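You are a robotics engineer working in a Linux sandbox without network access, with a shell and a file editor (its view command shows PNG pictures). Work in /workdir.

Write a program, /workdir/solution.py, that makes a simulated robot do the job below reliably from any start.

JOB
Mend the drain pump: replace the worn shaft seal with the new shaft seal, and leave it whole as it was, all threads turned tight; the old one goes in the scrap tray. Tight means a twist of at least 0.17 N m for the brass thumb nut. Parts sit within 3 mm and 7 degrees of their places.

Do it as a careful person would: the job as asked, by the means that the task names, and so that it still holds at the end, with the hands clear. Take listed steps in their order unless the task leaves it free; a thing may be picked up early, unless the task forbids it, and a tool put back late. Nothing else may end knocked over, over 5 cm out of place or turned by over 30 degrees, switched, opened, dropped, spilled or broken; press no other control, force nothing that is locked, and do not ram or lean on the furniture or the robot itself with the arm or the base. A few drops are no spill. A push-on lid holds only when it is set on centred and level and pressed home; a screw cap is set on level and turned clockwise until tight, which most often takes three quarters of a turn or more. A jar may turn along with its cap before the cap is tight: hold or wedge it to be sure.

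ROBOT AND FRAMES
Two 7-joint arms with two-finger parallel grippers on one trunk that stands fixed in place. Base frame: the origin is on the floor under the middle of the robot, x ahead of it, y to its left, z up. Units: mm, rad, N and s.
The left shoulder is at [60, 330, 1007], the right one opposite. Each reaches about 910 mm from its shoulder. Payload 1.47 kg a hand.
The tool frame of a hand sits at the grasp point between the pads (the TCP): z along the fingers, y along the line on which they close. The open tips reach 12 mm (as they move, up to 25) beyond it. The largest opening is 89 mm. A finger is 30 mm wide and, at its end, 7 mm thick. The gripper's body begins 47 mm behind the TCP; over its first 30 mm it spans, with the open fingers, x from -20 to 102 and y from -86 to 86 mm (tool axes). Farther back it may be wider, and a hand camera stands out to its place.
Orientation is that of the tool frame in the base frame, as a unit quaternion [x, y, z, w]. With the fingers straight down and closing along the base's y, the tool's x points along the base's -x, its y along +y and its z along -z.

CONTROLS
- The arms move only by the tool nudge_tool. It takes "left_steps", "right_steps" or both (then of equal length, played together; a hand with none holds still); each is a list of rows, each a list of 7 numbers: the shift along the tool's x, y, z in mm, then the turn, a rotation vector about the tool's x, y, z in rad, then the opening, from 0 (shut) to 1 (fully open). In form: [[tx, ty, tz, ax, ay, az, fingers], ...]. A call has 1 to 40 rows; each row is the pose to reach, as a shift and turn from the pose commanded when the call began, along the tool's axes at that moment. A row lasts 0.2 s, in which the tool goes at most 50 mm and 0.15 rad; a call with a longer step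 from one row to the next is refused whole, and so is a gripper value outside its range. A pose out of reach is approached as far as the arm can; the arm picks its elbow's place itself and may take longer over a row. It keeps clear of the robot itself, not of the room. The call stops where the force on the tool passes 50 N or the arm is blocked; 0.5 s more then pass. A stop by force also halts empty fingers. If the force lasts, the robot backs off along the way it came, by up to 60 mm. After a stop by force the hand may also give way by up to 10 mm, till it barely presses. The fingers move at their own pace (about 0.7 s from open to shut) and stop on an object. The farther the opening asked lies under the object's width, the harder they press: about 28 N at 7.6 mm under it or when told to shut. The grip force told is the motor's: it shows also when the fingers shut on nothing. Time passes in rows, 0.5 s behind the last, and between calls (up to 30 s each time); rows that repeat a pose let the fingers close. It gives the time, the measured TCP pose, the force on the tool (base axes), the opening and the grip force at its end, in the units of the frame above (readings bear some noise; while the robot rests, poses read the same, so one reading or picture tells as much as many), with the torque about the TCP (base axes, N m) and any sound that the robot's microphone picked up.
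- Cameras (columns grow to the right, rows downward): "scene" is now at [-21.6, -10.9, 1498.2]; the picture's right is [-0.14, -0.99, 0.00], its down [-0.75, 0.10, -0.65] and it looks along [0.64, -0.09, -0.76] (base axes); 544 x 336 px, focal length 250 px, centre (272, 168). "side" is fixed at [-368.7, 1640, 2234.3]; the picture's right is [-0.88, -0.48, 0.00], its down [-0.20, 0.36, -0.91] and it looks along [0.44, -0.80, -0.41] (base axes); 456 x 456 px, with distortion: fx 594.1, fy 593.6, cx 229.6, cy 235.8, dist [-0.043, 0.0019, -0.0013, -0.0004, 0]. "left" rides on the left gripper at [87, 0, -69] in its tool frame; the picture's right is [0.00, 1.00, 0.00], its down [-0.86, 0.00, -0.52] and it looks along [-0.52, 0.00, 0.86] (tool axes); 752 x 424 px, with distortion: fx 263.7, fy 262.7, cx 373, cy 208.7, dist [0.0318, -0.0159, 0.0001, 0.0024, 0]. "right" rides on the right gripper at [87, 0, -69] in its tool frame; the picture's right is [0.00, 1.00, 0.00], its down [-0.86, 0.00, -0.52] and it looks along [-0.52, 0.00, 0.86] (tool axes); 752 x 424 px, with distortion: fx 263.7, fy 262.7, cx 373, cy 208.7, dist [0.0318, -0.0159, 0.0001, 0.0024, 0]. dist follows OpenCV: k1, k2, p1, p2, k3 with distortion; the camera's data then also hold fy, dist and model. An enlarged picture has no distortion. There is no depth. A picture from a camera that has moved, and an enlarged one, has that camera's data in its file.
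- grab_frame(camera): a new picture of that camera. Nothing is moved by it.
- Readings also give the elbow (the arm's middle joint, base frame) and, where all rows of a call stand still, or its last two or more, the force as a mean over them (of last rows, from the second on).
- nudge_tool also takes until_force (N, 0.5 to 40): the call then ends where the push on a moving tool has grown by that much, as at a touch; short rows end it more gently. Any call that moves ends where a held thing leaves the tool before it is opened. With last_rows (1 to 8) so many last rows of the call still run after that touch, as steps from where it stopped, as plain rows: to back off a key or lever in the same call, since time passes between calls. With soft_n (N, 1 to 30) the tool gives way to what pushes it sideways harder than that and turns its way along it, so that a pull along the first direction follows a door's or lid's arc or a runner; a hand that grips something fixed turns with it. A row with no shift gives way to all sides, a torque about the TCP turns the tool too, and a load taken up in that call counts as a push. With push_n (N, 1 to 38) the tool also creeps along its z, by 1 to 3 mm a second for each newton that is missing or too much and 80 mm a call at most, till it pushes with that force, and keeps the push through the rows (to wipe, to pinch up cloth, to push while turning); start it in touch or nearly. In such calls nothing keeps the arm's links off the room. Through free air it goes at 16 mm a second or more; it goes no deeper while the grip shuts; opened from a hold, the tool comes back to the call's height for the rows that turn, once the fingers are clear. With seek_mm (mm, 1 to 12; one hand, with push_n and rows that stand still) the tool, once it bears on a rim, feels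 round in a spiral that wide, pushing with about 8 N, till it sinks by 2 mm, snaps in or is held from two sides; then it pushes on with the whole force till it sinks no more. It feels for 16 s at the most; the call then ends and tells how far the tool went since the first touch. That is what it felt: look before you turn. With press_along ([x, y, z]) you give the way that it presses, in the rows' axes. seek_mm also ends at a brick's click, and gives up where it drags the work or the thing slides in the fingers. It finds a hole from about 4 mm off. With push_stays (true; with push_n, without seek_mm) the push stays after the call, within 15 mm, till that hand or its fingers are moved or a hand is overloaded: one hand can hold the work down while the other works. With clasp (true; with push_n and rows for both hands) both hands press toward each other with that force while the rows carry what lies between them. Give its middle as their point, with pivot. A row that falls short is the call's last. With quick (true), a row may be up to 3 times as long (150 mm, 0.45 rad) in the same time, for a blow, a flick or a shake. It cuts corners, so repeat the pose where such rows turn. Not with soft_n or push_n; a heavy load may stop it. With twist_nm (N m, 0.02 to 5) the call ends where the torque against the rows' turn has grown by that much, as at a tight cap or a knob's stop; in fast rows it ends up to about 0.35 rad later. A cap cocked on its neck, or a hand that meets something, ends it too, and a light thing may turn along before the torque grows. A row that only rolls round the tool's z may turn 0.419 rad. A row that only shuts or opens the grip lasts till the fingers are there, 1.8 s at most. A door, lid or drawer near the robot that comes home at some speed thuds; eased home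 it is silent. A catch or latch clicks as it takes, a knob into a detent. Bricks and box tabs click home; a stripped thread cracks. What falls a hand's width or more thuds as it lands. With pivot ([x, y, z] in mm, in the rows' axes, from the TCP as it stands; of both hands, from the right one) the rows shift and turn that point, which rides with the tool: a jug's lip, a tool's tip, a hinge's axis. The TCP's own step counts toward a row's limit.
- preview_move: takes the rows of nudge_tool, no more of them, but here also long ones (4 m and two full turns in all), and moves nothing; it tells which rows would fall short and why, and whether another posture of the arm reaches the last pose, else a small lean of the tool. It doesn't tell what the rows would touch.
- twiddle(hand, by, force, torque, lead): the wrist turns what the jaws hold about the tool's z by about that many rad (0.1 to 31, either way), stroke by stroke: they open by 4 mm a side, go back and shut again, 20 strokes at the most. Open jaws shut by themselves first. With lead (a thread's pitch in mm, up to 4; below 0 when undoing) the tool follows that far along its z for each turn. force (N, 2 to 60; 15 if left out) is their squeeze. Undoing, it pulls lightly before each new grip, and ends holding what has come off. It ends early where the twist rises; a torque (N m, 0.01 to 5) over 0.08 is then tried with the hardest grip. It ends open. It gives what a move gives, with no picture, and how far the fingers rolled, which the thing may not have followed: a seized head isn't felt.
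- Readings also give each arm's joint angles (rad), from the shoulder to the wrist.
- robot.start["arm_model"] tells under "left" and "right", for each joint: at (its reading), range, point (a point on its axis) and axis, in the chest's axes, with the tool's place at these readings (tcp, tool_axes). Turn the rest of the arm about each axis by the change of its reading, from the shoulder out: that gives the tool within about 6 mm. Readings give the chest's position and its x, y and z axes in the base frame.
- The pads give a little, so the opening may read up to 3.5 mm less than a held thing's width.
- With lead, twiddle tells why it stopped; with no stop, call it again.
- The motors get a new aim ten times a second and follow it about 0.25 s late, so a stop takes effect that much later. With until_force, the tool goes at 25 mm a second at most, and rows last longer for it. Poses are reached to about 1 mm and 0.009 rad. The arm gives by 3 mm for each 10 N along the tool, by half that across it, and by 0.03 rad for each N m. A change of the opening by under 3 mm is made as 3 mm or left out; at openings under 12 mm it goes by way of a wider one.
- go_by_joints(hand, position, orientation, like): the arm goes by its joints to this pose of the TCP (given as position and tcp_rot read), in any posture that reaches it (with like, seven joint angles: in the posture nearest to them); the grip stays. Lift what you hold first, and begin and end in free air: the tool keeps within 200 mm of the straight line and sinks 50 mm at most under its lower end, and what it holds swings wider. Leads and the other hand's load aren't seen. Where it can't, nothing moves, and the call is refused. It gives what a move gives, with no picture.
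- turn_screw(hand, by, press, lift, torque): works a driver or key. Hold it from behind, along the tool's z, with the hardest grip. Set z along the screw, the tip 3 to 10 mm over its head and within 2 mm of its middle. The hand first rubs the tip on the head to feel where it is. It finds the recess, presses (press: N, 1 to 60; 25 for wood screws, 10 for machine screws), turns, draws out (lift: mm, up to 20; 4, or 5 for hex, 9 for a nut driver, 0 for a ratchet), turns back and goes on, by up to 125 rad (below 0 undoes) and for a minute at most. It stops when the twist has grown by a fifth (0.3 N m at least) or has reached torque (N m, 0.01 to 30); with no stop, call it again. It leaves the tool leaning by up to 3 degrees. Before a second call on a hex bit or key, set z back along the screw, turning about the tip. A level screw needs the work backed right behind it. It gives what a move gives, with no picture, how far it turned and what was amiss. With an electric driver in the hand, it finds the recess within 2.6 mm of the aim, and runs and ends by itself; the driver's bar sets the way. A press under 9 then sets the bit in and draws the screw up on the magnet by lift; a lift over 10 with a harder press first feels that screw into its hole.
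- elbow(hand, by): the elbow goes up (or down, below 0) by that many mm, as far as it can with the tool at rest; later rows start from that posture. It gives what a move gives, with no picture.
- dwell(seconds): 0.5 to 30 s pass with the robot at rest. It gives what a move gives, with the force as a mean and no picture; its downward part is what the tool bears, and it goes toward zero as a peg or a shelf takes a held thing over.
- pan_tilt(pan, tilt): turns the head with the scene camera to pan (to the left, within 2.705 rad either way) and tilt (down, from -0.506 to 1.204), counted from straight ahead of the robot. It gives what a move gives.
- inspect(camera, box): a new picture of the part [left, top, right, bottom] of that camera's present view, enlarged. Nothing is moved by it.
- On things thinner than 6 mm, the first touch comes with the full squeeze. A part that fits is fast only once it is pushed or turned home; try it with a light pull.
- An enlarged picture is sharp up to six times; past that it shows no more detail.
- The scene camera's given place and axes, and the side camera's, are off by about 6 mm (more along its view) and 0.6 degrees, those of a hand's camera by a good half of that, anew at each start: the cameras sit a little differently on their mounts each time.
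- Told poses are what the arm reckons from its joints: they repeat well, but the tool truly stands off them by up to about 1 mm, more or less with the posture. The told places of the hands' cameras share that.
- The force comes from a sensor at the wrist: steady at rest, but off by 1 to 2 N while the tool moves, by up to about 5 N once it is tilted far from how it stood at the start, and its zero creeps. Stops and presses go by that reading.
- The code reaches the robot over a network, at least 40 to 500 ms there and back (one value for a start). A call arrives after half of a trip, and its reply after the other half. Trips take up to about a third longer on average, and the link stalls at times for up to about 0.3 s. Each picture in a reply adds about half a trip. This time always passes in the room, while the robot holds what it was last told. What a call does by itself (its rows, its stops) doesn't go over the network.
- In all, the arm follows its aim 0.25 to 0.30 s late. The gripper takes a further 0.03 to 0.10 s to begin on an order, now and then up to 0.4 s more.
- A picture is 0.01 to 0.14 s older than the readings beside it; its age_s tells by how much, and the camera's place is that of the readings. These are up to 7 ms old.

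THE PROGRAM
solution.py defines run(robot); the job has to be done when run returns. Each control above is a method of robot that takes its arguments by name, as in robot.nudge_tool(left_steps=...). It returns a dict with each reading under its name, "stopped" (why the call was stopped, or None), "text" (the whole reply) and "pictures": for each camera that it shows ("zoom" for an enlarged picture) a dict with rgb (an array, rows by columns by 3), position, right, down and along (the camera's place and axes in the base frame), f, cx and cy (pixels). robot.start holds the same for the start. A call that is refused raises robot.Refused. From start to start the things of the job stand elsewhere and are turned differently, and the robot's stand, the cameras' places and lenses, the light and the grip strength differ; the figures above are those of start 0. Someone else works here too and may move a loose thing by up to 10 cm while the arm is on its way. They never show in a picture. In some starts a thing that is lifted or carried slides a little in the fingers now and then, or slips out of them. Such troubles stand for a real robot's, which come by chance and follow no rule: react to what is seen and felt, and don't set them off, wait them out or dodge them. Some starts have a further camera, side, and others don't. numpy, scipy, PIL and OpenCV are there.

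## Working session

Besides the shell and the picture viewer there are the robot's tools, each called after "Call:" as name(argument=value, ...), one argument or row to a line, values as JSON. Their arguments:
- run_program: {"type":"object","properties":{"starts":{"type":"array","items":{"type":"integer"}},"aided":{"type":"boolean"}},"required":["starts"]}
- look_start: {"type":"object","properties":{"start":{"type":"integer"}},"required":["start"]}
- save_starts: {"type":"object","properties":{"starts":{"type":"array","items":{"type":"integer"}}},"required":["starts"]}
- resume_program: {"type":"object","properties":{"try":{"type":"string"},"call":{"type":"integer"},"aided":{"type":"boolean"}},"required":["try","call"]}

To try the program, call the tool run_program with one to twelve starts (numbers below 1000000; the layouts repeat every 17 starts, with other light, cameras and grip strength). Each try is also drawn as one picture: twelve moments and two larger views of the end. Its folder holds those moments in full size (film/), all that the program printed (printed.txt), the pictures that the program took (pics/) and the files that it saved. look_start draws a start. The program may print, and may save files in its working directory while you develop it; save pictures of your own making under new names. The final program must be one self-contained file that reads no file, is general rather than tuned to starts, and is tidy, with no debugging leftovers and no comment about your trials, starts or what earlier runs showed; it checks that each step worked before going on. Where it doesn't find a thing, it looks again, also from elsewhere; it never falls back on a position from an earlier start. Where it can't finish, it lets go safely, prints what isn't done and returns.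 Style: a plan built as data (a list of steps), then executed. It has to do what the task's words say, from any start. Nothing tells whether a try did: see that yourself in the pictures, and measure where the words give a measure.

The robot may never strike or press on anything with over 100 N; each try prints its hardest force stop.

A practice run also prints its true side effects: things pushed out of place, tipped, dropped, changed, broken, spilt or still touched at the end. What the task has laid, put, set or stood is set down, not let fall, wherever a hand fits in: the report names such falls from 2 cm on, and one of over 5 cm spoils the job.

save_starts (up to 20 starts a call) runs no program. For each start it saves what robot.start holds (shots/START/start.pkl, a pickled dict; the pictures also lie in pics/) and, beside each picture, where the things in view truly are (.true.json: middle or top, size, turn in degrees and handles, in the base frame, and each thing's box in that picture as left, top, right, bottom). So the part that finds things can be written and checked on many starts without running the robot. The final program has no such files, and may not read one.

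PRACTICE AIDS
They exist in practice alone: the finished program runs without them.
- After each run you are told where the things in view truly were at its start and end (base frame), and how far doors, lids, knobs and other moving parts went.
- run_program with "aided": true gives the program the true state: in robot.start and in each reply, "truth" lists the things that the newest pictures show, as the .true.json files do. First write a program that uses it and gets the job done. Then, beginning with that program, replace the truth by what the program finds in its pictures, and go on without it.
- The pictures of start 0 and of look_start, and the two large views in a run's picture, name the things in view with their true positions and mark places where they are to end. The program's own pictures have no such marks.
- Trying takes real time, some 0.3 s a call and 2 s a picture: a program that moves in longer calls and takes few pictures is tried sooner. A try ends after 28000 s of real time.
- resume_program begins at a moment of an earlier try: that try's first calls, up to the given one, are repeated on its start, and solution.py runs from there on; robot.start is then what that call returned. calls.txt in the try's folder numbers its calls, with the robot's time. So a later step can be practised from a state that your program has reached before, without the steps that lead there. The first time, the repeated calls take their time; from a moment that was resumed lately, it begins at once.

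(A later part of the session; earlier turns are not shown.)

```bash
cd /workdir && cat src/d_arm.py src/e_job.py
```

```text
# ---------------------------------------------------------------- one arm

DOWN = Rotation.from_quat([0, 1, 0, 0])
FULL_OPENING = 88.8
POSTURES = {"left": [0.65, -0.35, -0.25, 2.0, -0.1, 1.45, 0.0],
            "right": [1.0, -0.4, -0.35, 2.0, -0.1, 1.5, 0.0]}
WRIST_BEHIND, WRIST_ASIDE, ARM_LENGTH = 247.0, 76.0, 648.8
ROLL_LIMIT = 163.0
STIFFNESS = 1.5   # N per mm that the aim lies past a contact


def facing(yaw, tilt=0.0):
    """Fingers down. The camera is on the far side at yaw 180; tilt swings the fingers toward it."""
    return spun(yaw) * DOWN * Rotation.from_euler("y", tilt, degrees=True)


def tip_length(opening):
    return float(np.interp(opening, [0, 10, 25, 40, 60, 89], [24.3, 25, 25, 23.9, 21.2, 12.2]))


def tips_at(point, yaw, tilt, opening):
    """The TCP that puts the finger tips over a point, their lowest corner at its height."""
    corner = 15 * abs(np.sin(np.radians(tilt)))
    return point + corner * UP - facing(yaw, tilt).apply([0, 0, tip_length(opening)])


def hand_shape(opening):
    """Points on the underside of the gripper, in its tool frame."""
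    half, tip = opening / 2, tip_length(opening)
    finger = [(half, tip), (half + 8, tip), (half + 15, tip - 15), (half + 24, -10), (half + 40, -35)]
    points = [(x, s * y, z) for x in (-15, 0, 15) for s in (-1, 1) for y, z in finger]
    for z, back in ((-47, -20), (-77, -48)):
        points += [(x, y, z) for x in np.linspace(back, 104, 7) for y in np.linspace(-half - 42, half + 42, 7)]
    return np.array(points, float)


@dataclass
class Load:
    """A part in a hand: its foot in the tool frame, and its turn from the hand's yaw."""
    name: str
    kind: Kind
    foot: np.ndarray
    yaw: float


class Arm:
    """Moves one hand. Rows count from the commanded pose, so that pose (the aim) is tracked here."""

    def __init__(self, robot, side, latest):
        self.robot, self.side, self.latest = robot, side, latest
        self.shoulder = np.add(latest["chest position"], robot.start["arm_model"][side]["point"][0])
        self.mount = np.zeros(6)
        self.jaws = min(self.width, FULL_OPENING)
        self.load = None
        self.tare = np.zeros(3)
        self.heard = []
        self.resync()

    def reading(self, name):
        return self.latest[f"{self.side}_{name}"]

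    @property
    def position(self):
        return np.array(self.reading("position"), float)

    @property
    def rotation(self):
        return Rotation.from_quat(self.reading("tcp_rot"))

    @property
    def width(self):
        return self.reading("grip_width")

    @property
    def force(self):
        return np.array(self.latest.get(f"{self.side}_mean force", self.reading("contact_force")), float)

    @property
    def roll(self):
        """The wrist's angle from the middle of its range, anticlockwise from above."""
        return np.degrees(self.reading("joint angles")[6]) * (1 if self.side == "left" else -1)

    @property
    def yaw(self):
        return bearing(self.aim_rotation.apply([0, 1, 0])) - 90

    @property
    def tilt(self):
        return float(np.degrees(np.arcsin(self.aim_rotation.apply(UP) @ heading(self.yaw + 180))))

    def outward(self, point):
        """The yaw that puts the camera on the side away from the shoulder."""
        return bearing(point - self.shoulder) + 180

    def spare_reach(self, position, rotation):
        along = rotation.apply(UP)
        wrist = position - WRIST_BEHIND * along - self.shoulder
        return ARM_LENGTH - np.hypot(wrist @ along, np.linalg.norm(np.cross(wrist, along)) - WRIST_ASIDE)

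    def resync(self):
        self.aim, self.aim_rotation, self.doubt = self.position, self.rotation, 0.15

    def call(self, control, **arguments):
        reply = getattr(self.robot, control)(**arguments)
        if f"{self.side}_position" in reply:
            self.latest.clear()
            self.latest.update(reply)
        self.heard += [line for line in reply["text"].splitlines() if line.startswith("heard")]
        return reply

    def send(self, rows, **options):
        """Plays rows of (shift, turn, opening); gives why they were stopped, if they were."""
        steps = [[*map(float, shift), *map(float, turn), min(1.0, float(jaws) / FULL_OPENING)]
                 for shift, turn, jaws in rows]
        stopped = self.call("nudge_tool", **{f"{self.side}_steps": steps}, **options)["stopped"]
        shift, turn, self.jaws = rows[-1]
        path = self.aim_rotation.apply(shift)
        if not stopped:
            self.aim, self.aim_rotation = self.aim + path, self.aim_rotation * Rotation.from_rotvec(turn)
        elif "row's line" in stopped and path.any():
            self.aim = self.aim + path * ((self.position - self.aim) @ path) / (path @ path)
        else:
            self.resync()
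        if self.load and (self.width < self.load.kind.width - 6 or "left the tool" in (stopped or "")):
            name, self.load = self.load.name, None
            raise Slipped(f"the {name} slipped out of the fingers")
        return stopped

    def shift(self, by, step=40.0, still=1, **options):
        """A straight move without turning."""
        count = max(1, int(np.ceil(np.linalg.norm(by) / step)))
        by = self.aim_rotation.inv().apply(by)
        rows = [(by * min(i / count, 1), np.zeros(3), self.jaws) for i in range(1, count + still + 1)]
        return self.send(rows, **options)

    def set_jaws(self, opening):
        self.send([(np.zeros(3), np.zeros(3), opening)] * 3)

    def swing_rows(self, angle, axis, jaws, rise=0.0, step=23.0):
        """Rows that turn the hand about an upright axis, or roll it if axis is None."""
        back = self.aim_rotation.inv()
        upright = -UP if axis is None else back.apply(UP)
        lever = np.zeros(3) if axis is None else at_height(self.aim - axis, 0)
        count = max(1, int(np.ceil(abs(angle) / step)))
        return [(back.apply(spun(a).apply(lever) - lever) + rise * upright, np.radians(a) * upright, jaws)
                for a in np.linspace(0, angle, count + 1)[0 if rise else 1:]]

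    def travel(self, position, yaw=None, tilt=None, jaws=None):
        """Goes straight through free air to a pose, and checks that it got there."""
        tilt = self.tilt if tilt is None else tilt
        jaws = self.jaws if jaws is None else jaws
        keep_roll = yaw is None
        yaw = self.yaw if keep_roll else yaw
        for _ in range(4):
            turn = wrap(yaw - self.yaw)
            if not keep_roll:
                roll_now = self.roll + wrap(self.yaw - self.outward(self.aim) - self.roll)
                roll_then = wrap(yaw - self.outward(position))
                turn += 360 * round((roll_then - roll_now - turn) / 360)
            if abs(turn) > 90 and abs(self.tilt) < 1:
                self.send(self.swing_rows(turn - np.sign(turn) * 45, None, self.jaws))
                turn = wrap(yaw - self.yaw)
            self.glide(position, turn, tilt, jaws)
            miss, twist = self.position - self.aim, self.rotation * self.aim_rotation.inv()
            if np.linalg.norm(self.position - position) < 1.7 and twist.magnitude() < 0.025:
                gain = self.doubt / (self.doubt + 0.12)
                self.aim = self.aim + gain * miss
                self.aim_rotation = Rotation.from_rotvec(gain * twist.as_rotvec()) * self.aim_rotation
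                self.doubt *= 1 - gain
                return
            self.resync()
        raise Trouble(f"the {self.side} hand cannot get to {np.round(position)}")

    def glide(self, position, turn, tilt, jaws):
        start, yaw, lean = self.aim, self.yaw, self.tilt
        length = np.linalg.norm(position - start)
        count = int(np.ceil(max(1, length / 40, np.hypot(turn, tilt - lean) / 7.5)))
        poses = [(start + s * (position - start), facing(yaw + s * turn, lean + s * (tilt - lean)))
                 for s in np.linspace(0, 1, count + 1)[1:]]
        poses.append(poses[-1])
        self.doubt += 0.004 + (0.002 * length) ** 2
        for first in range(0, len(poses), 22):
            back = self.aim_rotation.inv()
            stopped = self.send([(back.apply(p - self.aim), (back * r).as_rotvec(), jaws)
                                 for p, r in poses[first:first + 22]])
            if stopped:
                raise Trouble(f"the {self.side} hand was stopped on its way: {stopped}")

    def zero_force(self):
        self.shift(np.zeros(3), still=2)
        self.tare = self.force

    def bear(self, way, limit, force):
        """Pushes down (way -1) or pulls up (+1), giving way sideways, until the TCP
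        passes the height limit or meets the force. Tells whether it met the force."""
        for _ in range(45):
            felt = self.force - self.tare
            missing = force + way * felt[2]
            if missing < 1:
                return True
            if way * (self.position[2] - limit) >= 0:
                return False
            aside = np.clip(0.35 * felt[:2], -1.5, 1.5)
            self.shift(np.array([*aside, way * np.clip(missing / STIFFNESS, 1, 4.5)]), still=2)
        raise Trouble(f"the {self.side} hand makes no headway")

    def feel_down(self, limit, force):
        """Sinks gently to a touch, then bears on with a force. Tells whether it met that force."""
        depth = self.aim[2] - limit
        if depth > 0 and self.shift(-depth * UP, step=max(2.5, depth / 38), still=0, until_force=3):
            self.shift(-1.5 * UP, still=2)
        return self.bear(-1, limit + 1, force)

    def relax(self):
        """Takes the load off the hand where it stands."""
        self.shift(self.position - self.aim, step=10, still=2)

    def grab(self):
        picture = self.call("grab_frame", camera=self.side)["pictures"][self.side]
        return View(picture, self.position, self.mount)

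    def zoom(self, foot, radius, height):
        """An enlarged picture of an upright cylinder of space."""
        wide = self.grab()
        rows, columns = wide.rgb.shape[:2]
        u, v = wide.pixels(foot + outline_of(ring(radius, 0), ring(min(radius, 72), height))[:, :3])
        top = np.clip(min(v.min(), v.mean() - 60), 0, rows - 120)
        left = np.clip(min(u.min(), u.mean() - 60), 0, columns - 120)
        box = [left, top, np.clip(u.max(), left + 120, columns), np.clip(v.max(), top + 120, rows)]
        picture = self.call("inspect", camera=self.side, box=[int(edge) for edge in box])["pictures"]["zoom"]
        return View({**picture, "rgb": cv2.GaussianBlur(picture["rgb"], (0, 0), 0.7)}, self.position, self.mount)


# ---------------------------------------------------------------- the job

BENCH_HEIGHTS = range(695, 790, 15)
FIRST_LOOKS = [(640, 60), (640, 220), (620, -100), (500, 60)]
SWEEP = [(-20, -170), (-140, -190), (-140, -20), (-20, 170), (-140, 190),
         (10, -310), (-150, -330), (10, 310), (-150, 330), (60, 0)]
HAND_OVER = (-150, 10)
PARKING = {"left nut": (-175, 135), "right nut": (-175, 195), "far nut": (-175, 255), "cover": (30, 245),
           "cap": (-25, 135), "impeller": (-95, 272), "back plate": (-100, 170),
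           "worn seal": HAND_OVER, "new seal": HAND_OVER}
TILTS = (0, 5, 10, 15, 20, 25)
# Tilt of the hand and half of its stroke on a nut: the farther off the nut, the shorter the stroke.
STROKES = [(0, ROLL_LIMIT), (10, 65), (12, 58), (15, 50), (15, 42), (20, 42), (20, 32), (25, 28)]
SEATED_TWIST, FULL_TWIST, PROOF_TWISTS = 0.15, 0.33, (0.24, 0.19)


class Job:
    def __init__(self, robot):
        latest = dict(robot.start)
        self.robot = robot
        self.left, self.right = Arm(robot, "left", latest), Arm(robot, "right", latest)
        self.pump = self.tray = None
        self.fitted = set(KINDS) - {"new seal"}
        self.loose = {}        # where parts stand on the board
        self.last_held = {}    # where a hand last was with each part
        self.pinned = False    # whether the right hand holds the pump down

    @property
    def board(self):
        return self.pump.foot[2]

    @property
    def home_yaw(self):
        return self.pump.yaw + 180

    def seat_of(self, name):
        return Place(self.pump.point(*STUDS.get(name, (0, 0)), KINDS[name].seat), self.pump.yaw)

    # ---- getting about

    def clear_height(self, kind=None):
        """The TCP's height at which the hand, holding a kind of part, passes over the pump."""
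        top = STUD_TOP if kind is KINDS["cover"] else PUMP_TOP
        return self.board + top + 37 + (kind.tips if kind else 0)

    def rise(self, arm):
        if self.pump is None:
            return
        height = self.clear_height(arm.load and arm.load.kind)
        if arm.position[2] < height - 3:
            arm.travel(self.within_reach(arm, at_height(arm.aim, height), arm.aim_rotation, 1))

    @staticmethod
    def within_reach(arm, position, rotation, margin=10):
        while arm.spare_reach(position, rotation) < margin and gap(position, arm.shoulder) > 300:
            position = position + 2 * heading(arm.outward(position))
        return position

    @staticmethod
    def resting_place(arm):
        return arm.shoulder + [370, 60 * np.sign(arm.shoulder[1]), 30]

    def rest(self, arm):
        place = self.resting_place(arm)
        if np.linalg.norm(arm.position - place) > 20:
            self.rise(arm)
            arm.travel(place, arm.outward(place), 0)

    def hover(self, arm, position, yaw, tilt, jaws=None):
        """Gets the other arm out of the way and goes over the top to above a position."""
        self.rise(arm)
        if arm is self.right:
            self.unpin()
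            self.rest(self.left)
        elif not self.pinned:
            self.rest(self.right)
        height = self.clear_height(arm.load and arm.load.kind) if self.pump else 0
        arm.travel(at_height(position, max(position[2], height)), yaw, tilt, jaws)

    def bulk(self, without=None):
        """All that stands on the board, as rows of x, y, radius and top."""
        things = [(self.pump, PUMP_BULK)] + ([(self.tray, TRAY_BULK)] if self.tray else [])
        for name, place in self.loose.items():
            if name != without:
                things.append((place, [(0, 0, KINDS[name].radius, KINDS[name].height)]))
        return np.array([[*place.point(x, y)[:2], radius, self.board + top]
                         for place, discs in things for x, y, radius, top in discs])

    def room(self, arm, kind, foot, yaw, tilt, bulk):
        """How far the hand keeps off other things when it is round a part; below 0 if out of reach."""
        rotation = facing(yaw, tilt)
        tcp = tips_at(foot + kind.tips * UP, yaw, tilt, kind.width)
        if min(arm.spare_reach(p, rotation) for p in (tcp, at_height(tcp, self.clear_height(kind)))) < 8:
            return -1.0
        points = (tcp + rotation.apply(hand_shape(kind.opening)))[:, None]
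        beside = np.linalg.norm(points[..., :2] - bulk[:, :2], axis=2) - bulk[:, 2]
        return float(np.maximum(beside, points[..., 2] - bulk[:, 3]).min())

    def stance(self, arm, name, place, least_tilt=0, most_tilt=25):
        """The best yaw and tilt to take or leave a part with, or None."""
        kind, bulk = KINDS[name], self.bulk(name)
        usual = place.yaw + 180 if kind.period else self.home_yaw if arm is self.left else arm.outward(place.foot)
        turns = range(-180, 180, 90 if kind.period == 90 else 15)
        options = []
        for tilt in [t for t in {least_tilt, *TILTS} if least_tilt <= t <= max(most_tilt, least_tilt)]:
            for turn in turns:
                if abs(wrap(usual + turn - arm.outward(place.foot))) < 135:
                    room = self.room(arm, kind, place.foot, usual + turn, tilt, bulk)
                    if room > 2:
                        options.append((abs(turn) / 30 + tilt / 4 + max(0, 12 - room), usual + turn, tilt))
        return min(options)[1:] if options else None

    def free_spot(self, arm, name, yaw):
        """The free place on the board nearest to where a part is meant to wait."""
        kind, bulk = KINDS[name], self.bulk(name)
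        x0, x1, y0, y1 = np.add(BOARD, np.array([1, -1, 1, -1]) * (kind.radius + 12))
        steps = np.arange(-300, 301, 10)
        users = (self.left, self.right) if PARKING[name] == HAND_OVER else (self.left,)
        for dx, dy in sorted(((dx, dy) for dx in steps for dy in steps), key=lambda d: np.hypot(*d)):
            x, y = PARKING[name][0] + dx, PARKING[name][1] + dy
            if not (x0 <= x <= x1 and y0 <= y <= y1):
                continue
            spot = Place(self.pump.point(x, y), self.pump.yaw)
            free = np.min(np.linalg.norm(bulk[:, :2] - spot.foot[:2], axis=1) - bulk[:, 2]) - kind.radius
            if (free > 20 and not self.in_tray(spot.foot)
                    and self.room(arm, kind, spot.foot, yaw, arm.tilt, bulk) > 6
                    and all(self.stance(user, name, spot, 0, 0 if user is self.left else 10) for user in users)):
                return spot.foot
        raise Trouble(f"there is no room for the {name}")

    def in_tray(self, point):
        return self.tray is not None and all(
            np.abs(spun(-self.tray.yaw).apply(point - self.tray.foot)[:2]) < np.array(TRAY_SIZE) / 2 - 8)

    # ---- looking

    def look_over(self, arm, middle):
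        """A wide picture from high above a point of the board."""
        yaw = arm.outward(middle)
        position = self.within_reach(arm, middle + 100 * heading(yaw) + 235 * UP, facing(yaw, 25))
        self.hover(arm, position, yaw, 25, 0)
        return arm.grab()

    def look_at(self, arm, foot, radius, height, jaws=None):
        """An enlarged picture from just above a thing."""
        yaw = self.home_yaw if arm is self.left else arm.outward(foot)
        back = np.clip(80 - radius, 15, 55) * heading(yaw)
        position = at_height(foot + back, max(self.clear_height(), foot[2] + height + 70))
        tilt = 0 if arm.spare_reach(position, facing(yaw)) > 5 else 15
        self.hover(arm, self.within_reach(arm, position, facing(yaw, tilt), 5), yaw, tilt, jaws)
        return arm.zoom(foot, radius + 18, height)

    def sweep(self, first=None):
        """Wide pictures of the whole board, beginning round a point; gives (picture, its middle)."""
        middles = [self.pump.point(x, y) for x, y in SWEEP]
        if first is not None:
            middles = [at_height(first, self.board)] + sorted(middles, key=lambda m: gap(m, first))
        for middle in middles:
            arm = self.right if middle[1] < self.pump.foot[1] - 60 else self.left
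            yield self.look_over(self.right if self.right.load else self.left if self.left.load else arm,
                                 middle), middle

    def locate_pump(self):
        """Measures the pump anew: it is not fixed to the board."""
        view = self.look_at(self.left, self.pump.foot, 95, PUMP_TOP, FULL_OPENING)
        outline = WHOLE_PUMP if self.fitted >= {"cover", *STUDS} else HOUSING
        for radius, turns in ((12, np.arange(-6, 7, 2)), (130, np.arange(-44, 45, 4))):
            guess = search(view, HOUSING, self.pump.foot, radius, self.pump.yaw + turns)[0]
            place, share = fit(view, outline, guess, turns=True)
            if share > 0.3:
                moved, self.pump = gap(place.foot, self.pump.foot), place
                return self.locate_pump() if moved > 12 else None
            if radius == 12:
                self.unpin()
                view = self.look_over(self.left, self.pump.foot)
        raise Trouble("the pump is not to be seen")

    def locate_tray(self):
        for view, middle in self.sweep(self.tray and self.tray.foot):
            place, share = spot_tray(view, middle, 260)
            if share > 0.85:
                self.tray = place
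                return view
        raise Trouble("the scrap tray is not to be seen")

    def sightings(self, name, first=None):
        """Rough places, not taken by other parts, where wide pictures show a part."""
        for view, middle in self.sweep(first):
            for place, share in spot_parts(view, KINDS[name], Place(middle, self.pump.yaw), 170):
                taken = [other.foot for key, other in self.loose.items() if key != name]
                if share > 0.42 and gap(place.foot, self.pump.foot) > 75 and all(
                        gap(place.foot, foot) > 15 for foot in taken):
                    yield place

    def find(self, name, arm=None):
        """Where exactly a loose part stands; searches the board if it is not where it was left."""
        kind = KINDS[name]

        def confirm(guess):
            viewer = arm or self.left
            if gap(guess.foot, viewer.shoulder) > 790:
                viewer = self.right if viewer is self.left else self.left
            view = self.look_at(viewer, guess.foot, kind.radius, kind.height, kind.opening)
            return [place for place, share in spot_parts(view, kind, guess, 14) if share > 0.45]

        expected = self.loose.pop(name, None)
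        found = confirm(expected) if expected else []
        if not found:
            first = expected.foot if expected else self.last_held.get(name)
            found = next(filter(None, map(confirm, self.sightings(name, first))), None)
        if not found:
            raise Trouble(f"the {name} is not to be seen")
        self.loose[name] = found[0]
        return found[0]

    def sits_true(self, arm):
        """Whether the part still sits in the fingers as it was taken."""
        kind = arm.load.kind
        place = Place(arm.position + arm.rotation.apply(arm.load.foot), arm.yaw + arm.load.yaw)
        view = arm.zoom(place.foot, kind.radius + 8, kind.height)
        seen, share = fit(view, kind.outline, place, turns=kind.period > 0)
        return share > 0.2 and gap(seen.foot, place.foot) < 1.8 and abs(seen.yaw - place.yaw) < 2
```

```bash
cd /workdir && cat src/f_work.py src/z_dev.py
```

```text
    # ---- handling parts

    def grip(self, arm, name, place, yaw, tilt):
        """Comes down round a part and shuts on it; tells whether it is between the jaws."""
        kind = KINDS[name]
        target = tips_at(place.foot + kind.tips * UP, yaw, tilt, kind.width)
        self.hover(arm, target, yaw, tilt, kind.opening + 6 * (arm is self.right))
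        above = kind.height - kind.tips + 8
        arm.travel(target + above * UP)
        arm.zero_force()
        if not arm.shift(target - arm.aim, step=5, until_force=6):
            arm.set_jaws(0)
            if -3.5 < arm.width - kind.width < 2.5:
                self.take_up(arm, name, place)
                return True
            arm.set_jaws(kind.opening + 6)
        self.rise(arm)
        return False

    def take_up(self, arm, name, place):
        foot = arm.rotation.inv().apply(place.foot - arm.position) * [1, 0, 1]
        arm.load = Load(name, KINDS[name], foot, place.yaw - arm.yaw)
        self.last_held[name] = place.foot
        self.loose.pop(name, None)

    def release(self, arm):
        kind, arm.load = arm.load.kind, None
        arm.relax()
        arm.set_jaws(kind.opening)
        self.rise(arm)

    def pick(self, arm, name, least_tilt=0):
        """Takes a part from the board."""
        for _ in range(4):
            place = self.find(name, arm)
            stance = self.stance(arm, name, place, least_tilt)
            if stance is None:
                raise Trouble(f"the {arm.side} hand cannot get at the {name}")
            if self.grip(arm, name, place, *stance):
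                return
        raise Trouble(f"the {name} could not be gripped")

    def set_down(self, arm, foot, yaw):
        load = arm.load
        target = foot - facing(yaw, arm.tilt).apply(load.foot)
        self.hover(arm, target, yaw, arm.tilt)
        self.last_held[load.name] = foot
        arm.travel(target + 16 * UP)
        arm.zero_force()
        if not arm.feel_down(target[2] - 12, 2.5) or arm.position[2] > target[2] + 13:
            raise Trouble(f"the {load.name} found no footing")
        self.loose[load.name] = Place(foot, yaw + load.yaw)
        self.release(arm)

    def park(self, arm):
        """Leaves the part in a hand on the board."""
        load = arm.load
        self.rise(arm)
        if self.pinned and PARKING[load.name] == HAND_OVER:
            self.hover(arm, self.pump.point(*PARKING["cap"]), self.home_yaw, arm.tilt)
            self.unpin()
        yaw = self.home_yaw if arm is self.left else arm.outward(self.pump.point(*PARKING[load.name]))
        self.set_down(arm, self.free_spot(arm, load.name, yaw), yaw)

    def bring(self, name, tilt, yaw):
        """Fetches a part and holds it, true in the fingers, over its seat."""
        kind, arm = KINDS[name], self.left
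        place = self.loose.get(name) or self.find(name)
        if self.stance(arm, name, place, tilt, tilt) is None:
            self.pick(self.right, name)
            self.park(self.right)
        for tries_left in (2, 1, 0):
            self.pick(arm, name, tilt)
            self.rise(arm)
            if kind.period:
                yaw = self.home_yaw + wrap(self.pump.yaw - arm.load.yaw - self.home_yaw, kind.period)
            self.hover(arm, self.seat_of(name).foot - facing(yaw, arm.tilt).apply(arm.load.foot), yaw, arm.tilt)
            if not tries_left or self.sits_true(arm):
                return
            self.park(arm)

    def offer(self, name):
        """Lowers the held part onto its shaft or studs, feeling round if it is caught on top."""
        kind, arm = KINDS[name], self.left
        mouth = at_height(self.seat_of(name).foot, self.board + kind.mouth) - arm.aim_rotation.apply(arm.load.foot)
        arm.travel(mouth + 8 * UP)
        arm.zero_force()
        offsets = [np.zeros(3)] + [1.3 * heading(a) for a in (0, 180, 60, 240, 120, 300)]
        for offset in offsets + [2.6 * heading(a) for a in range(0, 360, 45)]:
            arm.travel(mouth + offset + 3 * UP)
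            arm.feel_down(mouth[2] - 6, 12 if kind.straddle else 6)
            if arm.position[2] < mouth[2] - 2.5:
                return
            arm.relax()
        raise Trouble(f"the {name} does not go on")

    def proudness(self, name):
        """How far the held part's foot stands above its seat."""
        arm = self.left
        return arm.position[2] + arm.rotation.apply(arm.load.foot)[2] - self.seat_of(name).foot[2]

    def lean(self, point, top, opening, margin=10):
        """The least tilt with which the left hand works at a point of the pump, up to a height."""
        for tilt in TILTS:
            tcp = at_height(tips_at(point, self.home_yaw, tilt, opening), top)
            if self.left.spare_reach(tcp, facing(self.home_yaw, tilt)) > margin:
                return tilt
        raise Trouble("the pump is out of reach")

    def touch_top(self, top, above, below, opening, force, stance=None):
        """Brings the finger tips down on something; gives how far over the expected top they stopped."""
        arm = self.left
        yaw, tilt = stance or (self.home_yaw, self.lean(top, self.clear_height(), opening, 3))
        target = tips_at(top, yaw, tilt, opening)
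        self.hover(arm, target, yaw, tilt, opening)
        arm.travel(target + above * UP)
        arm.zero_force()
        if not arm.feel_down(target[2] - below, force):
            raise Trouble("the finger tips met nothing")
        return arm.position[2] - target[2]

    def pin(self):
        """The right hand holds the pump down by the front of its flange."""
        if self.pinned:
            return
        arm, yaw, tilt = self.right, self.pump.yaw + 15, -35
        rotation = facing(yaw, tilt)
        contact = self.pump.point(z=FLANGE_TOP) - 60 * heading(yaw)
        target = contact - rotation.apply([15, 0, tip_length(0)])
        self.rise(self.left)
        if gap(self.left.position, self.pump.foot) < 120:
            self.hover(self.left, self.pump.point(*PARKING["cover"]), self.home_yaw, 0)
        self.rise(arm)
        arm.travel(target + rotation.apply([0, 0, -120]), yaw, tilt, 0)
        self.pinned = True
        arm.travel(target + rotation.apply([0, 0, -4]) + 6 * UP)
        arm.zero_force()
        if not arm.feel_down(target[2] - 6, 24):
            raise Trouble("the right hand did not find the flange")

    def unpin(self):
        if self.pinned:
            arm, self.pinned = self.right, False
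            arm.relax()
            arm.travel(arm.aim + 8 * UP)
            arm.travel(arm.aim + arm.aim_rotation.apply([0, 0, -110]))
            self.rest(arm)

    # ---- nuts

    def nut_stroke(self, name):
        """The tilt and half stroke with which the left hand reaches round a nut."""
        arm, seat = self.left, self.seat_of(name).foot
        for tilt, half in STROKES:
            yaws = arm.outward(seat) + np.array([-half, half])
            if all(arm.spare_reach(tips_at(seat + 32 * UP, yaw, tilt, NUT.width), facing(yaw, tilt)) > 6
                   for yaw in yaws):
                return tilt, half
        raise Trouble(f"the {name} is out of reach")

    def nut_angle(self, name):
        arm = self.left
        return arm.roll if abs(arm.tilt) < 2 else wrap(arm.yaw - arm.outward(self.seat_of(name).foot))

    def swing(self, name, angle, jaws, rise=0.0, step=23.0, then=None, **options):
        """Turns the hand about a nut's axis; gives the angle made and whether a twist stopped it."""
        arm, before = self.left, self.nut_angle(name)
        if abs(arm.tilt) < 2:
            rows = arm.swing_rows(angle, None, jaws, rise, step)
        else:
            rows = arm.swing_rows(angle, self.seat_of(name).foot, jaws, rise, min(step, 20))
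            options["quick"] = step > 8
        stopped = arm.send(rows + ([] if then is None else [(*rows[-1][:2], then)]), **options)
        if stopped and "torque" not in stopped:
            raise Trouble(f"turning the {name} was stopped: {stopped}")
        return self.nut_angle(name) - before, bool(stopped)

    def regrip_nut(self, name, tilt, angle, lift):
        """Lets go, swings to an angle and grips the nut again, lift above its seat."""
        arm = self.left
        arm.load = None
        tips = self.seat_of(name).foot + (NUT.tips + lift) * UP
        arm.travel(tips_at(tips, arm.yaw, tilt, NUT.width), tilt=tilt, jaws=NUT.opening)
        self.swing(name, angle - self.nut_angle(name), NUT.opening, then=NUT.width - 12)
        if abs(arm.width - NUT.width) > 3:
            raise Trouble(f"the {name} is not between the jaws")

    def grip_nut(self, name):
        self.locate_pump()
        tilt, half = self.nut_stroke(name)
        seat = self.seat_of(name)
        if not self.grip(self.left, name, seat, self.left.outward(seat.foot), tilt):
            raise Trouble(f"the {name} is not on its stud")
        self.left.load = None
        return tilt, half

    # ---- the steps of the plan

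    def get_ready(self):
        """Both arms take the posture from which their wrists roll freely either way."""
        for arm in (self.right, self.left):
            place = self.resting_place(arm)
            arm.call("go_by_joints", hand=arm.side, position=place.tolist(),
                     orientation=facing(arm.outward(place)).as_quat().tolist(), like=POSTURES[arm.side])
            arm.resync()
            arm.travel(place, arm.outward(place), 0)

    def find_pump(self):
        for x, y in FIRST_LOOKS:
            middle = np.array([x, y, np.median(BENCH_HEIGHTS)])
            place, share = spot_pump(self.look_over(self.left, middle), middle, BENCH_HEIGHTS)
            if share > 0.33:
                self.pump = place
                return
        raise Trouble("the pump is not to be seen")

    def measure_pump(self):
        """Calibrates the left camera on the pump, and takes the pump's height by touch."""
        arm, views = self.left, []
        arm.mount = np.zeros(6)
        position = self.pump.point(z=185) + 20 * heading(arm.outward(self.pump.foot))
        for turn in (-90, 0, 90):
            yaw = self.home_yaw + turn
            self.hover(arm, self.within_reach(arm, position, facing(yaw)), yaw, 0, FULL_OPENING)
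            views.append(arm.zoom(self.pump.foot, 100, PUMP_TOP))
        mount, place, share = calibrate(views, self.pump)
        if share < 0.33:
            self.find_pump()
            raise Trouble("the pictures of the pump do not agree")
        arm.mount, self.pump = mount, place
        error = self.touch_top(self.pump.point(z=PUMP_TOP), 25, 25, 16, 3)
        self.pump.foot[2] += error
        arm.mount[:3] += views[0].axes @ (error * UP)
        arm.relax()
        self.rise(arm)

    def survey(self):
        """Calibrates the right camera on the pump, and finds the tray and the new seal."""
        view = self.look_over(self.right, self.pump.point(-10, -60))
        guess = search(view, WHOLE_PUMP, self.pump.foot, 20, [self.pump.yaw])[0]
        seen, share = fit(view, WHOLE_PUMP, guess, turns=True, rises=True)
        if share > 0.25:
            self.right.mount[:3] += view.axes @ (self.pump.foot - seen.foot)
        self.locate_tray()
        self.find("new seal", self.right)

    def unscrew(self, name):
        arm = self.left
        if name not in self.fitted:
            self.recover(name)
        if name not in self.fitted:
            return
        tilt, half = self.grip_nut(name)
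        turns = tried = 0.0
        while turns < 14:
            self.regrip_nut(name, tilt, -half, min(turns * PITCH, 6))
            turns += self.swing(name, 2 * half, arm.jaws)[0] / 360
            if turns - tried > 0.55 and turns > 3:
                tried, height = turns, arm.position[2]
                arm.shift(5 * UP, still=2)
                if arm.position[2] - height > 2.2 and arm.force[2] - arm.tare[2] > -3:
                    break
        else:
            raise Trouble(f"the {name} does not come off")
        foot = arm.position + arm.rotation.apply([0, 0, tip_length(NUT.width)])
        self.take_up(arm, name, Place(foot - (NUT.tips + 15 * np.sin(np.radians(tilt))) * UP))
        self.fitted.remove(name)
        arm.shift(10 * UP)
        self.swing(name, -self.nut_angle(name), arm.jaws)
        self.park(arm)

    def take_off(self, name):
        kind, arm = KINDS[name], self.left
        if name not in self.fitted:
            self.recover(name)
        if name not in self.fitted:
            return
        self.pin() if kind.straddle else self.unpin()
        self.locate_pump()
        seat = self.seat_of(name)
        if not self.grip(arm, name, seat, self.home_yaw, self.lean(seat.foot, self.clear_height(kind), kind.width)):
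            raise Trouble(f"the {name} could not be gripped")
        start = arm.position[2]
        arm.bear(+1, start + kind.mouth - kind.seat + 4, 34)
        if arm.force[2] - arm.tare[2] < -5:
            arm.bear(-1, start, 2)
            self.release(arm)
            raise Trouble(f"the {name} does not come off")
        self.fitted.remove(name)
        self.park(arm)

    def recover(self, name):
        """After a slip on the way from the pump: the part is on the board, or else back where it was."""
        try:
            self.find(name)
        except Trouble:
            self.fitted.add(name)

    def scrap(self, name):
        kind = KINDS[name]
        if self.in_tray((self.loose.get(name) or self.find(name)).foot):
            return
        floor = Place(self.tray.point(z=TRAY_FLOOR))
        arm = self.left if self.stance(self.left, name, floor, 0, 0) else self.right
        stance = self.stance(arm, name, floor)
        if stance is None:
            raise Trouble("the scrap tray is out of reach")
        self.pick(arm, name, stance[1])
        self.rise(arm)
        self.locate_tray()
        floor = Place(self.tray.point(z=TRAY_FLOOR))
        stance = self.stance(arm, name, floor, arm.tilt, arm.tilt)
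        if stance is None:
            raise Trouble("the scrap tray has moved out of reach")
        self.set_down(arm, floor.foot, stance[0])
        self.locate_tray()
        if not self.in_tray(self.find(name, arm).foot):
            raise Trouble(f"the {name} is not in the tray")

    def put_on(self, name):
        kind, arm = KINDS[name], self.left
        self.locate_pump()
        seat, proud = self.seat_of(name), kind.mouth - kind.seat
        arm.heard.clear()
        if name not in self.fitted:
            self.bring(name, self.lean(seat.foot, self.clear_height(kind), kind.width), self.home_yaw)
            self.offer(name)
            arm.feel_down(arm.position[2] - self.proudness(name) - 4, 18 if kind.straddle else 6)
            proud = self.proudness(name)
            if proud > 2 and not kind.straddle:
                arm.bear(+1, arm.position[2] + kind.mouth - kind.seat - proud + 4, 12)
                raise Trouble(f"the {name} does not go down")
            self.fitted.add(name)
            self.release(arm)
        if kind.straddle:
            self.press_home(name, max(proud, 0))

    def press_home(self, name, proud):
        """Presses a push fit with the finger tips, as hard as it needs, and checks its height."""
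        kind, arm = KINDS[name], self.left
        proud = self.touch_top(self.seat_of(name).point(z=kind.height), proud + 10, 5, kind.straddle, 22)
        home = arm.position[2] - proud
        for force in (29, 36):
            if arm.position[2] - home > 0.8 or (name == "cap" and not arm.heard):
                arm.bear(-1, home - 5, force)
        proud = arm.position[2] - home
        arm.relax()
        self.rise(arm)
        if proud > 2:
            raise Trouble(f"the {name} stands {proud:.1f} mm proud")

    def screw_on(self, name):
        """Starts a nut and runs it down until it is snug."""
        arm = self.left
        if name in self.fitted:
            self.unscrew(name)
        self.locate_pump()
        tilt, half = self.nut_stroke(name)
        seat = self.seat_of(name)
        self.bring(name, tilt, arm.outward(seat.foot))
        tilt = round(arm.tilt)
        arm.travel(at_height(arm.aim, arm.aim[2] - self.proudness(name) + 22))
        self.swing(name, half - self.nut_angle(name), arm.jaws)
        self.offer(name)
        arm.feel_down(arm.position[2] - self.proudness(name), 3)
        lift, turns = min(self.proudness(name), 7), 0.0
        self.fitted.add(name)
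        while turns < 9:
            angle, snug = self.swing(name, -2 * half, arm.jaws, rise=-1.5 * (turns > 0), twist_nm=SEATED_TWIST)
            turns += max(-angle / 360, 0.1)
            if snug and turns > 4.5:
                break
            self.regrip_nut(name, tilt, half, max(lift - turns * PITCH, 0))
        self.regrip_nut(name, tilt, 0, 0)
        arm.set_jaws(NUT.opening)
        proud = self.touch_top(seat.point(z=NUT.height), 12, 6, 12, 3, (arm.outward(seat.foot), tilt))
        arm.relax()
        self.rise(arm)
        if proud > 2.5:
            raise Trouble(f"the {name} has not run down its stud")

    def tighten(self, name):
        """Turns a nut slowly until the twist is high or the fingers slip, then proves the twist."""
        arm = self.left
        tilt, half = self.grip_nut(name)
        half = min(half, 48)

        def reaches(twist):
            self.regrip_nut(name, tilt, half, 0)
            arm.set_jaws(0)
            to_grow = twist - min(arm.reading("ft_torque")[2], 0.1)
            return self.swing(name, -2 * half, 0, step=2.6, twist_nm=to_grow)[1]

        reached = 0
        for _ in range(4):
            reached += reaches(FULL_TWIST)
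            if reached == 2:
                break
        tight = reached == 2 or any(reaches(twist) for twist in PROOF_TWISTS)
        self.regrip_nut(name, tilt, 0, 0)
        arm.set_jaws(NUT.opening)
        self.rise(arm)
        if not tight:
            raise Trouble(f"the {name} is not tight")

    def finish(self):
        self.locate_pump()
        self.stand_clear()

    def stand_clear(self):
        self.make_safe()
        self.rest(self.left)
        self.rest(self.right)

    def make_safe(self):
        """Leaves both hands empty and above the work."""
        for arm in (self.left, self.right):
            if arm is self.right:
                self.unpin()
            if arm.load:
                self.park(arm)
            elif self.pump and arm.position[2] < self.clear_height() - 3:
                arm.relax()
                arm.set_jaws(min(arm.width + 10, FULL_OPENING))
                self.rise(arm)


PLAN = [
    (Job.get_ready,),
    (Job.find_pump,),
    (Job.measure_pump,),
    (Job.survey,),
    *[(Job.unscrew, nut) for nut in STUDS],
    *[(Job.take_off, part) for part in ("cover", "cap", "impeller", "back plate", "worn seal")],
    (Job.scrap, "worn seal"),
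    *[(Job.put_on, part) for part in ("new seal", "back plate", "impeller", "cap", "cover")],
    *[(Job.screw_on, nut) for nut in STUDS],
    *[(Job.tighten, nut) for nut in STUDS],
    (Job.finish,),
]
ATTEMPTS = 4


def describe(step):
    return " ".join([step[0].__name__.replace("_", " "), *step[1:]])


def attempt(job, action, *arguments):
    """Runs an action; tells whether it worked."""
    try:
        action(job, *arguments)
        return True
    except (Trouble, job.robot.Refused) as trouble:
        print(f"{describe((action, *arguments))}: {trouble}")
        return False


def run(robot):
    job = Job(robot)
    for number, step in enumerate(PLAN):
        for _ in range(ATTEMPTS):
            if attempt(job, *step):
                break
            any(attempt(job, Job.make_safe) for _ in range(2))
        else:
            attempt(job, Job.stand_clear)
            print("Not done: " + "; ".join(describe(left_over) for left_over in PLAN[number:]))
            return
    print("The pump is mended.")


# ================= development logging (not part of the final program)
import traceback as _tb
np.set_printoptions(precision=2, suppress=True, linewidth=250)
_LOG = open("log.txt", "w"); _T = {"t": 0, "n": 0, "truth": None}
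def _log(*a): print("%7.1f" % _T["t"], *a, file=_LOG, flush=True)
def _fmt(x):
    if isinstance(x, Place): return "Place(%s,%.2f)" % (x.foot, x.yaw)
    if isinstance(x, Arm): return x.side
    if isinstance(x, (View, Kind)): return "-"
    if isinstance(x, (list, tuple)): return "(" + ",".join(_fmt(i) for i in x[:3]) + ")"
    if isinstance(x, (float, np.floating)): return "%.2f" % x
    return str(x)
_call = Arm.call
def _logged_call(self, control, **k):
    r = _call(self, control, **k); _T["t"] = r.get("time", _T["t"]); _T["n"] += 1
    if control in ("grab_frame", "inspect"):
        _log("  #%d" % _T["n"], control, self.side, "tcp", self.position, "mount", self.mount, k.get("box", ""))
        if control == "grab_frame" and "truth" in r:
            _log("  TRUTH", "; ".join("%s %s y%g t%g" % (t["name"].replace("brass thumb ", "").replace("shaft ", ""), [int(c) for c in t["centre"]], t["yaw"], t.get("tilt", 0)) for t in r["truth"] if "centre" in t and "board" not in t["name"] and "leaflet" not in t["name"]))
    else:
        rows = k.get(self.side + "_steps", [[0] * 7]); o = {a: _fmt(b) for a, b in k.items() if "steps" not in a} if control == "nudge_tool" else control
        _log("  #%d" % _T["n"], self.side[0], len(rows), np.array(rows[-1]), o or "", "p", self.position, "F", self.force - self.tare, "Tz", self.reading("ft_torque")[2], "w", self.width, "ff", self.reading("finger_force"), "roll %.0f" % self.roll, (r["stopped"] or "")[:75], *[l for l in r["text"].splitlines() if l.startswith("heard")])
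    return r
Arm.call = _logged_call
def _wrap(owner, name):
    f = owner[name] if isinstance(owner, dict) else getattr(owner, name)
    def g(*a, **k):
        tag = name + " " + " ".join(_fmt(x) for x in a[1:] if not isinstance(x, np.ndarray) or x.size < 7)
        if not isinstance(owner, dict) and name not in ("stance", "sits_true", "nut_stroke", "lean", "free_spot"): _log(">", tag)
        r = f(*a, **k)
        if r is not None: _log("<", tag, "=", _fmt(r))
        if name == "locate_pump": _log("< pump", _fmt(a[0].pump))
        return r
    g.__name__ = name
    owner.__setitem__(name, g) if isinstance(owner, dict) else setattr(owner, name, g)
for _n in ("spot_parts", "spot_pump", "spot_tray", "calibrate"): _wrap(globals(), _n)
for _n in "locate_pump find sits_true grip set_down offer touch_top pin unpin nut_stroke lean free_spot press_home".split(): _wrap(Job, _n)
_fit = fit
def fit(view, outline, place, *a, **k):
    r = _fit(view, outline, place, *a, **k)
    who = _tb.extract_stack(limit=2)[0].name
    if who in ("sits_true", "locate_pump", "survey"): _log("< fit", who, "from", _fmt(place), "by", r[0].foot - place.foot, "%.2f share %.2f" % (r[0].yaw - place.yaw, r[1]))
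    return r
_attempt = attempt
def attempt(job, action, *arguments):
    _log("STEP", describe((action, *arguments)), "call", _T["n"])
    def logged(job, *a):
        try: action(job, *a)
        except Exception as e:
            _log("TROUBLE", repr(e)[:300], "at", [(f.name, f.lineno) for f in _tb.extract_tb(e.__traceback__) if f.name not in ("g", "logged")]); raise
    logged.__name__ = action.__name__
    return _attempt(job, logged, *arguments)
```

```bash
cd /workdir && cat src/../tmp/vl.py | head -40; python3 - <<'E'
import pickle,json
s=pickle.load(open('shots/0/start.pkl','rb'))
print([k for k in s]); print({k:(v if k!='rgb' else v.shape) for k,v in s['pictures']['left'].items()})
print(open('shots/0/pics/000_scene.true.json').read()[:1500])
E
ls shots/0/pics; ls runs | tail -30; sed -n 1,12p runs/014_start0/calls.txt | cut -c1-200
```

```text
import sys,pickle,time,glob,os
for f in ('a_head','b_kit','c_see'): exec(open(f'/workdir/src/{f}.py').read())
np.set_printoptions(precision=2,suppress=True,linewidth=200)
def draw(view,outline,place,name):
    im=np.clip(view.rgb,0,255).astype(np.uint8)[...,::-1].copy()
    im=cv2.resize(im,None,fx=2,fy=2,interpolation=cv2.INTER_CUBIC)
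    p,n=posed(outline,place,view); u,v=view.pixels(p)
    for a,b in zip(u,v): cv2.circle(im,(int(round(2*a-.5)),int(round(2*b-.5))),1,(0,255,0),-1)
    cv2.imwrite(name,im)
['stopped', 'text', 'time', 'left_position', 'left_tcp_rot', 'left_contact_force', 'left_ft_torque', 'left_grip_width', 'left_finger_force', 'left_joint angles', 'left_elbow', 'right_position', 'right_tcp_rot', 'right_contact_force', 'right_ft_torque', 'right_grip_width', 'right_finger_force', 'right_joint angles', 'right_elbow', 'chest position', 'chest axes', 'head pan, tilt', 'pictures', 'arm_model']
{'position': array([ 330.2,  203.7, 1160. ]), 'right': array([ 2.e-04,  1.e+00, -4.e-04]), 'down': array([ 0.8559, -0.    ,  0.5173]), 'along': array([ 5.173e-01, -4.000e-04, -8.559e-01]), 'f': 263.7, 'cx': 373.0, 'cy': 208.7, 'fy': 262.7, 'dist': array([ 0.0318, -0.0159,  0.0001,  0.0024,  0.    ]), 'model': 'radial', 'age_s': 0.035, 'rgb': (424, 752, 3)}
{"time_s": 0.0, "things": [{"name": "new shaft seal", "centre": [709.0, -82.0, 748.0], "size": [26.0, 26.0, 16.0], "yaw": -113.0, "tilt": 0, "foot_top_z": [740.0, 756.0], "box": [261, 149, 268, 156]}, {"name": "back plate", "centre": [665.0, 30.0, 798.0], "size": [92.0, 92.0, 20.0], "yaw": -90.0, "tilt": 0, "foot_top_z": [788.0, 808.0]}, {"name": "pump cover", "centre": [661.0, 30.0, 824.0], "size": [116.0, 135.0, 60.0], "yaw": -90.0, "tilt": 0, "foot_top_z": [794.0, 854.0], "box": [221, 138, 252, 167]}, {"name": "brass thumb nut", "centre": [720.0, 30.0, 840.0], "size": [25.0, 25.0, 16.0], "yaw": -90.0, "tilt": 0, "foot_top_z": [832.0, 848.0], "box": [232, 133, 238, 139]}, {"name": "brass thumb nut", "centre": [642.0, 80.0, 840.0], "size": [25.0, 25.0, 16.0], "yaw": -90.0, "tilt": 0, "foot_top_z": [832.0, 848.0], "box": [219, 148, 226, 155]}, {"name":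 "brass thumb nut", "centre": [642.0, -20.0, 840.0], "size": [25.0, 25.0, 16.0], "yaw": -90.0, "tilt": 0, "foot_top_z": [832.0, 848.0], "box": [246, 145, 253, 152]}, {"name": "scrap tray", "top": [519.0, -139.0, 744.0], "size": [108.0, 88.0], "yaw": -40.0}, {"name": "scrap tray", "centre": [519.0, -139.0, 752.0], "size": [120.0, 100.0, 24.0], "yaw": -40.0, "tilt": 0, "foot_top_z": [740.0, 764.0], "box": [266, 169, 305, 204]}, {"name": "pump kit board", "centre": [620.0, 30.0, 735.0], "size": [660.0, 340.0, 10.0], "yaw": -90.0, "tilt": 0, "foot_top_z": [730.0, 740.0], "box": [144, 136, 333, 222]}, {"name": "pump motor", "centre":
000_left.json
000_left.png
000_left.true.json
000_right.json
000_right.png
000_right.true.json
000_scene.json
000_scene.png
000_scene.true.json
000_side.json
000_side.png
000_side.true.json
002_start0
003_start0
004_start0
005_start0
006_start0
007_start0
008_start0
009_start0
010_start0
011_start0
012_start1
012_start10
012_start11
012_start12
012_start2
012_start3
012_start4
012_start5
012_start6
012_start7
012_start8
012_start9
013_start0
014_start0
015_start0
016_start0
1 1.8 s nudge_tool
2 4.0 s nudge_tool
3 6.3 s nudge_tool
4 7.7 s nudge_tool
5 9.1 s nudge_tool
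6 11.3 s nudge_tool
7 15.8 s nudge_tool
8 24.4 s nudge_tool
9 32.2 s nudge_tool
10 40.3 s nudge_tool
11 48.1 s nudge_tool
12 56.5 s nudge_tool
```

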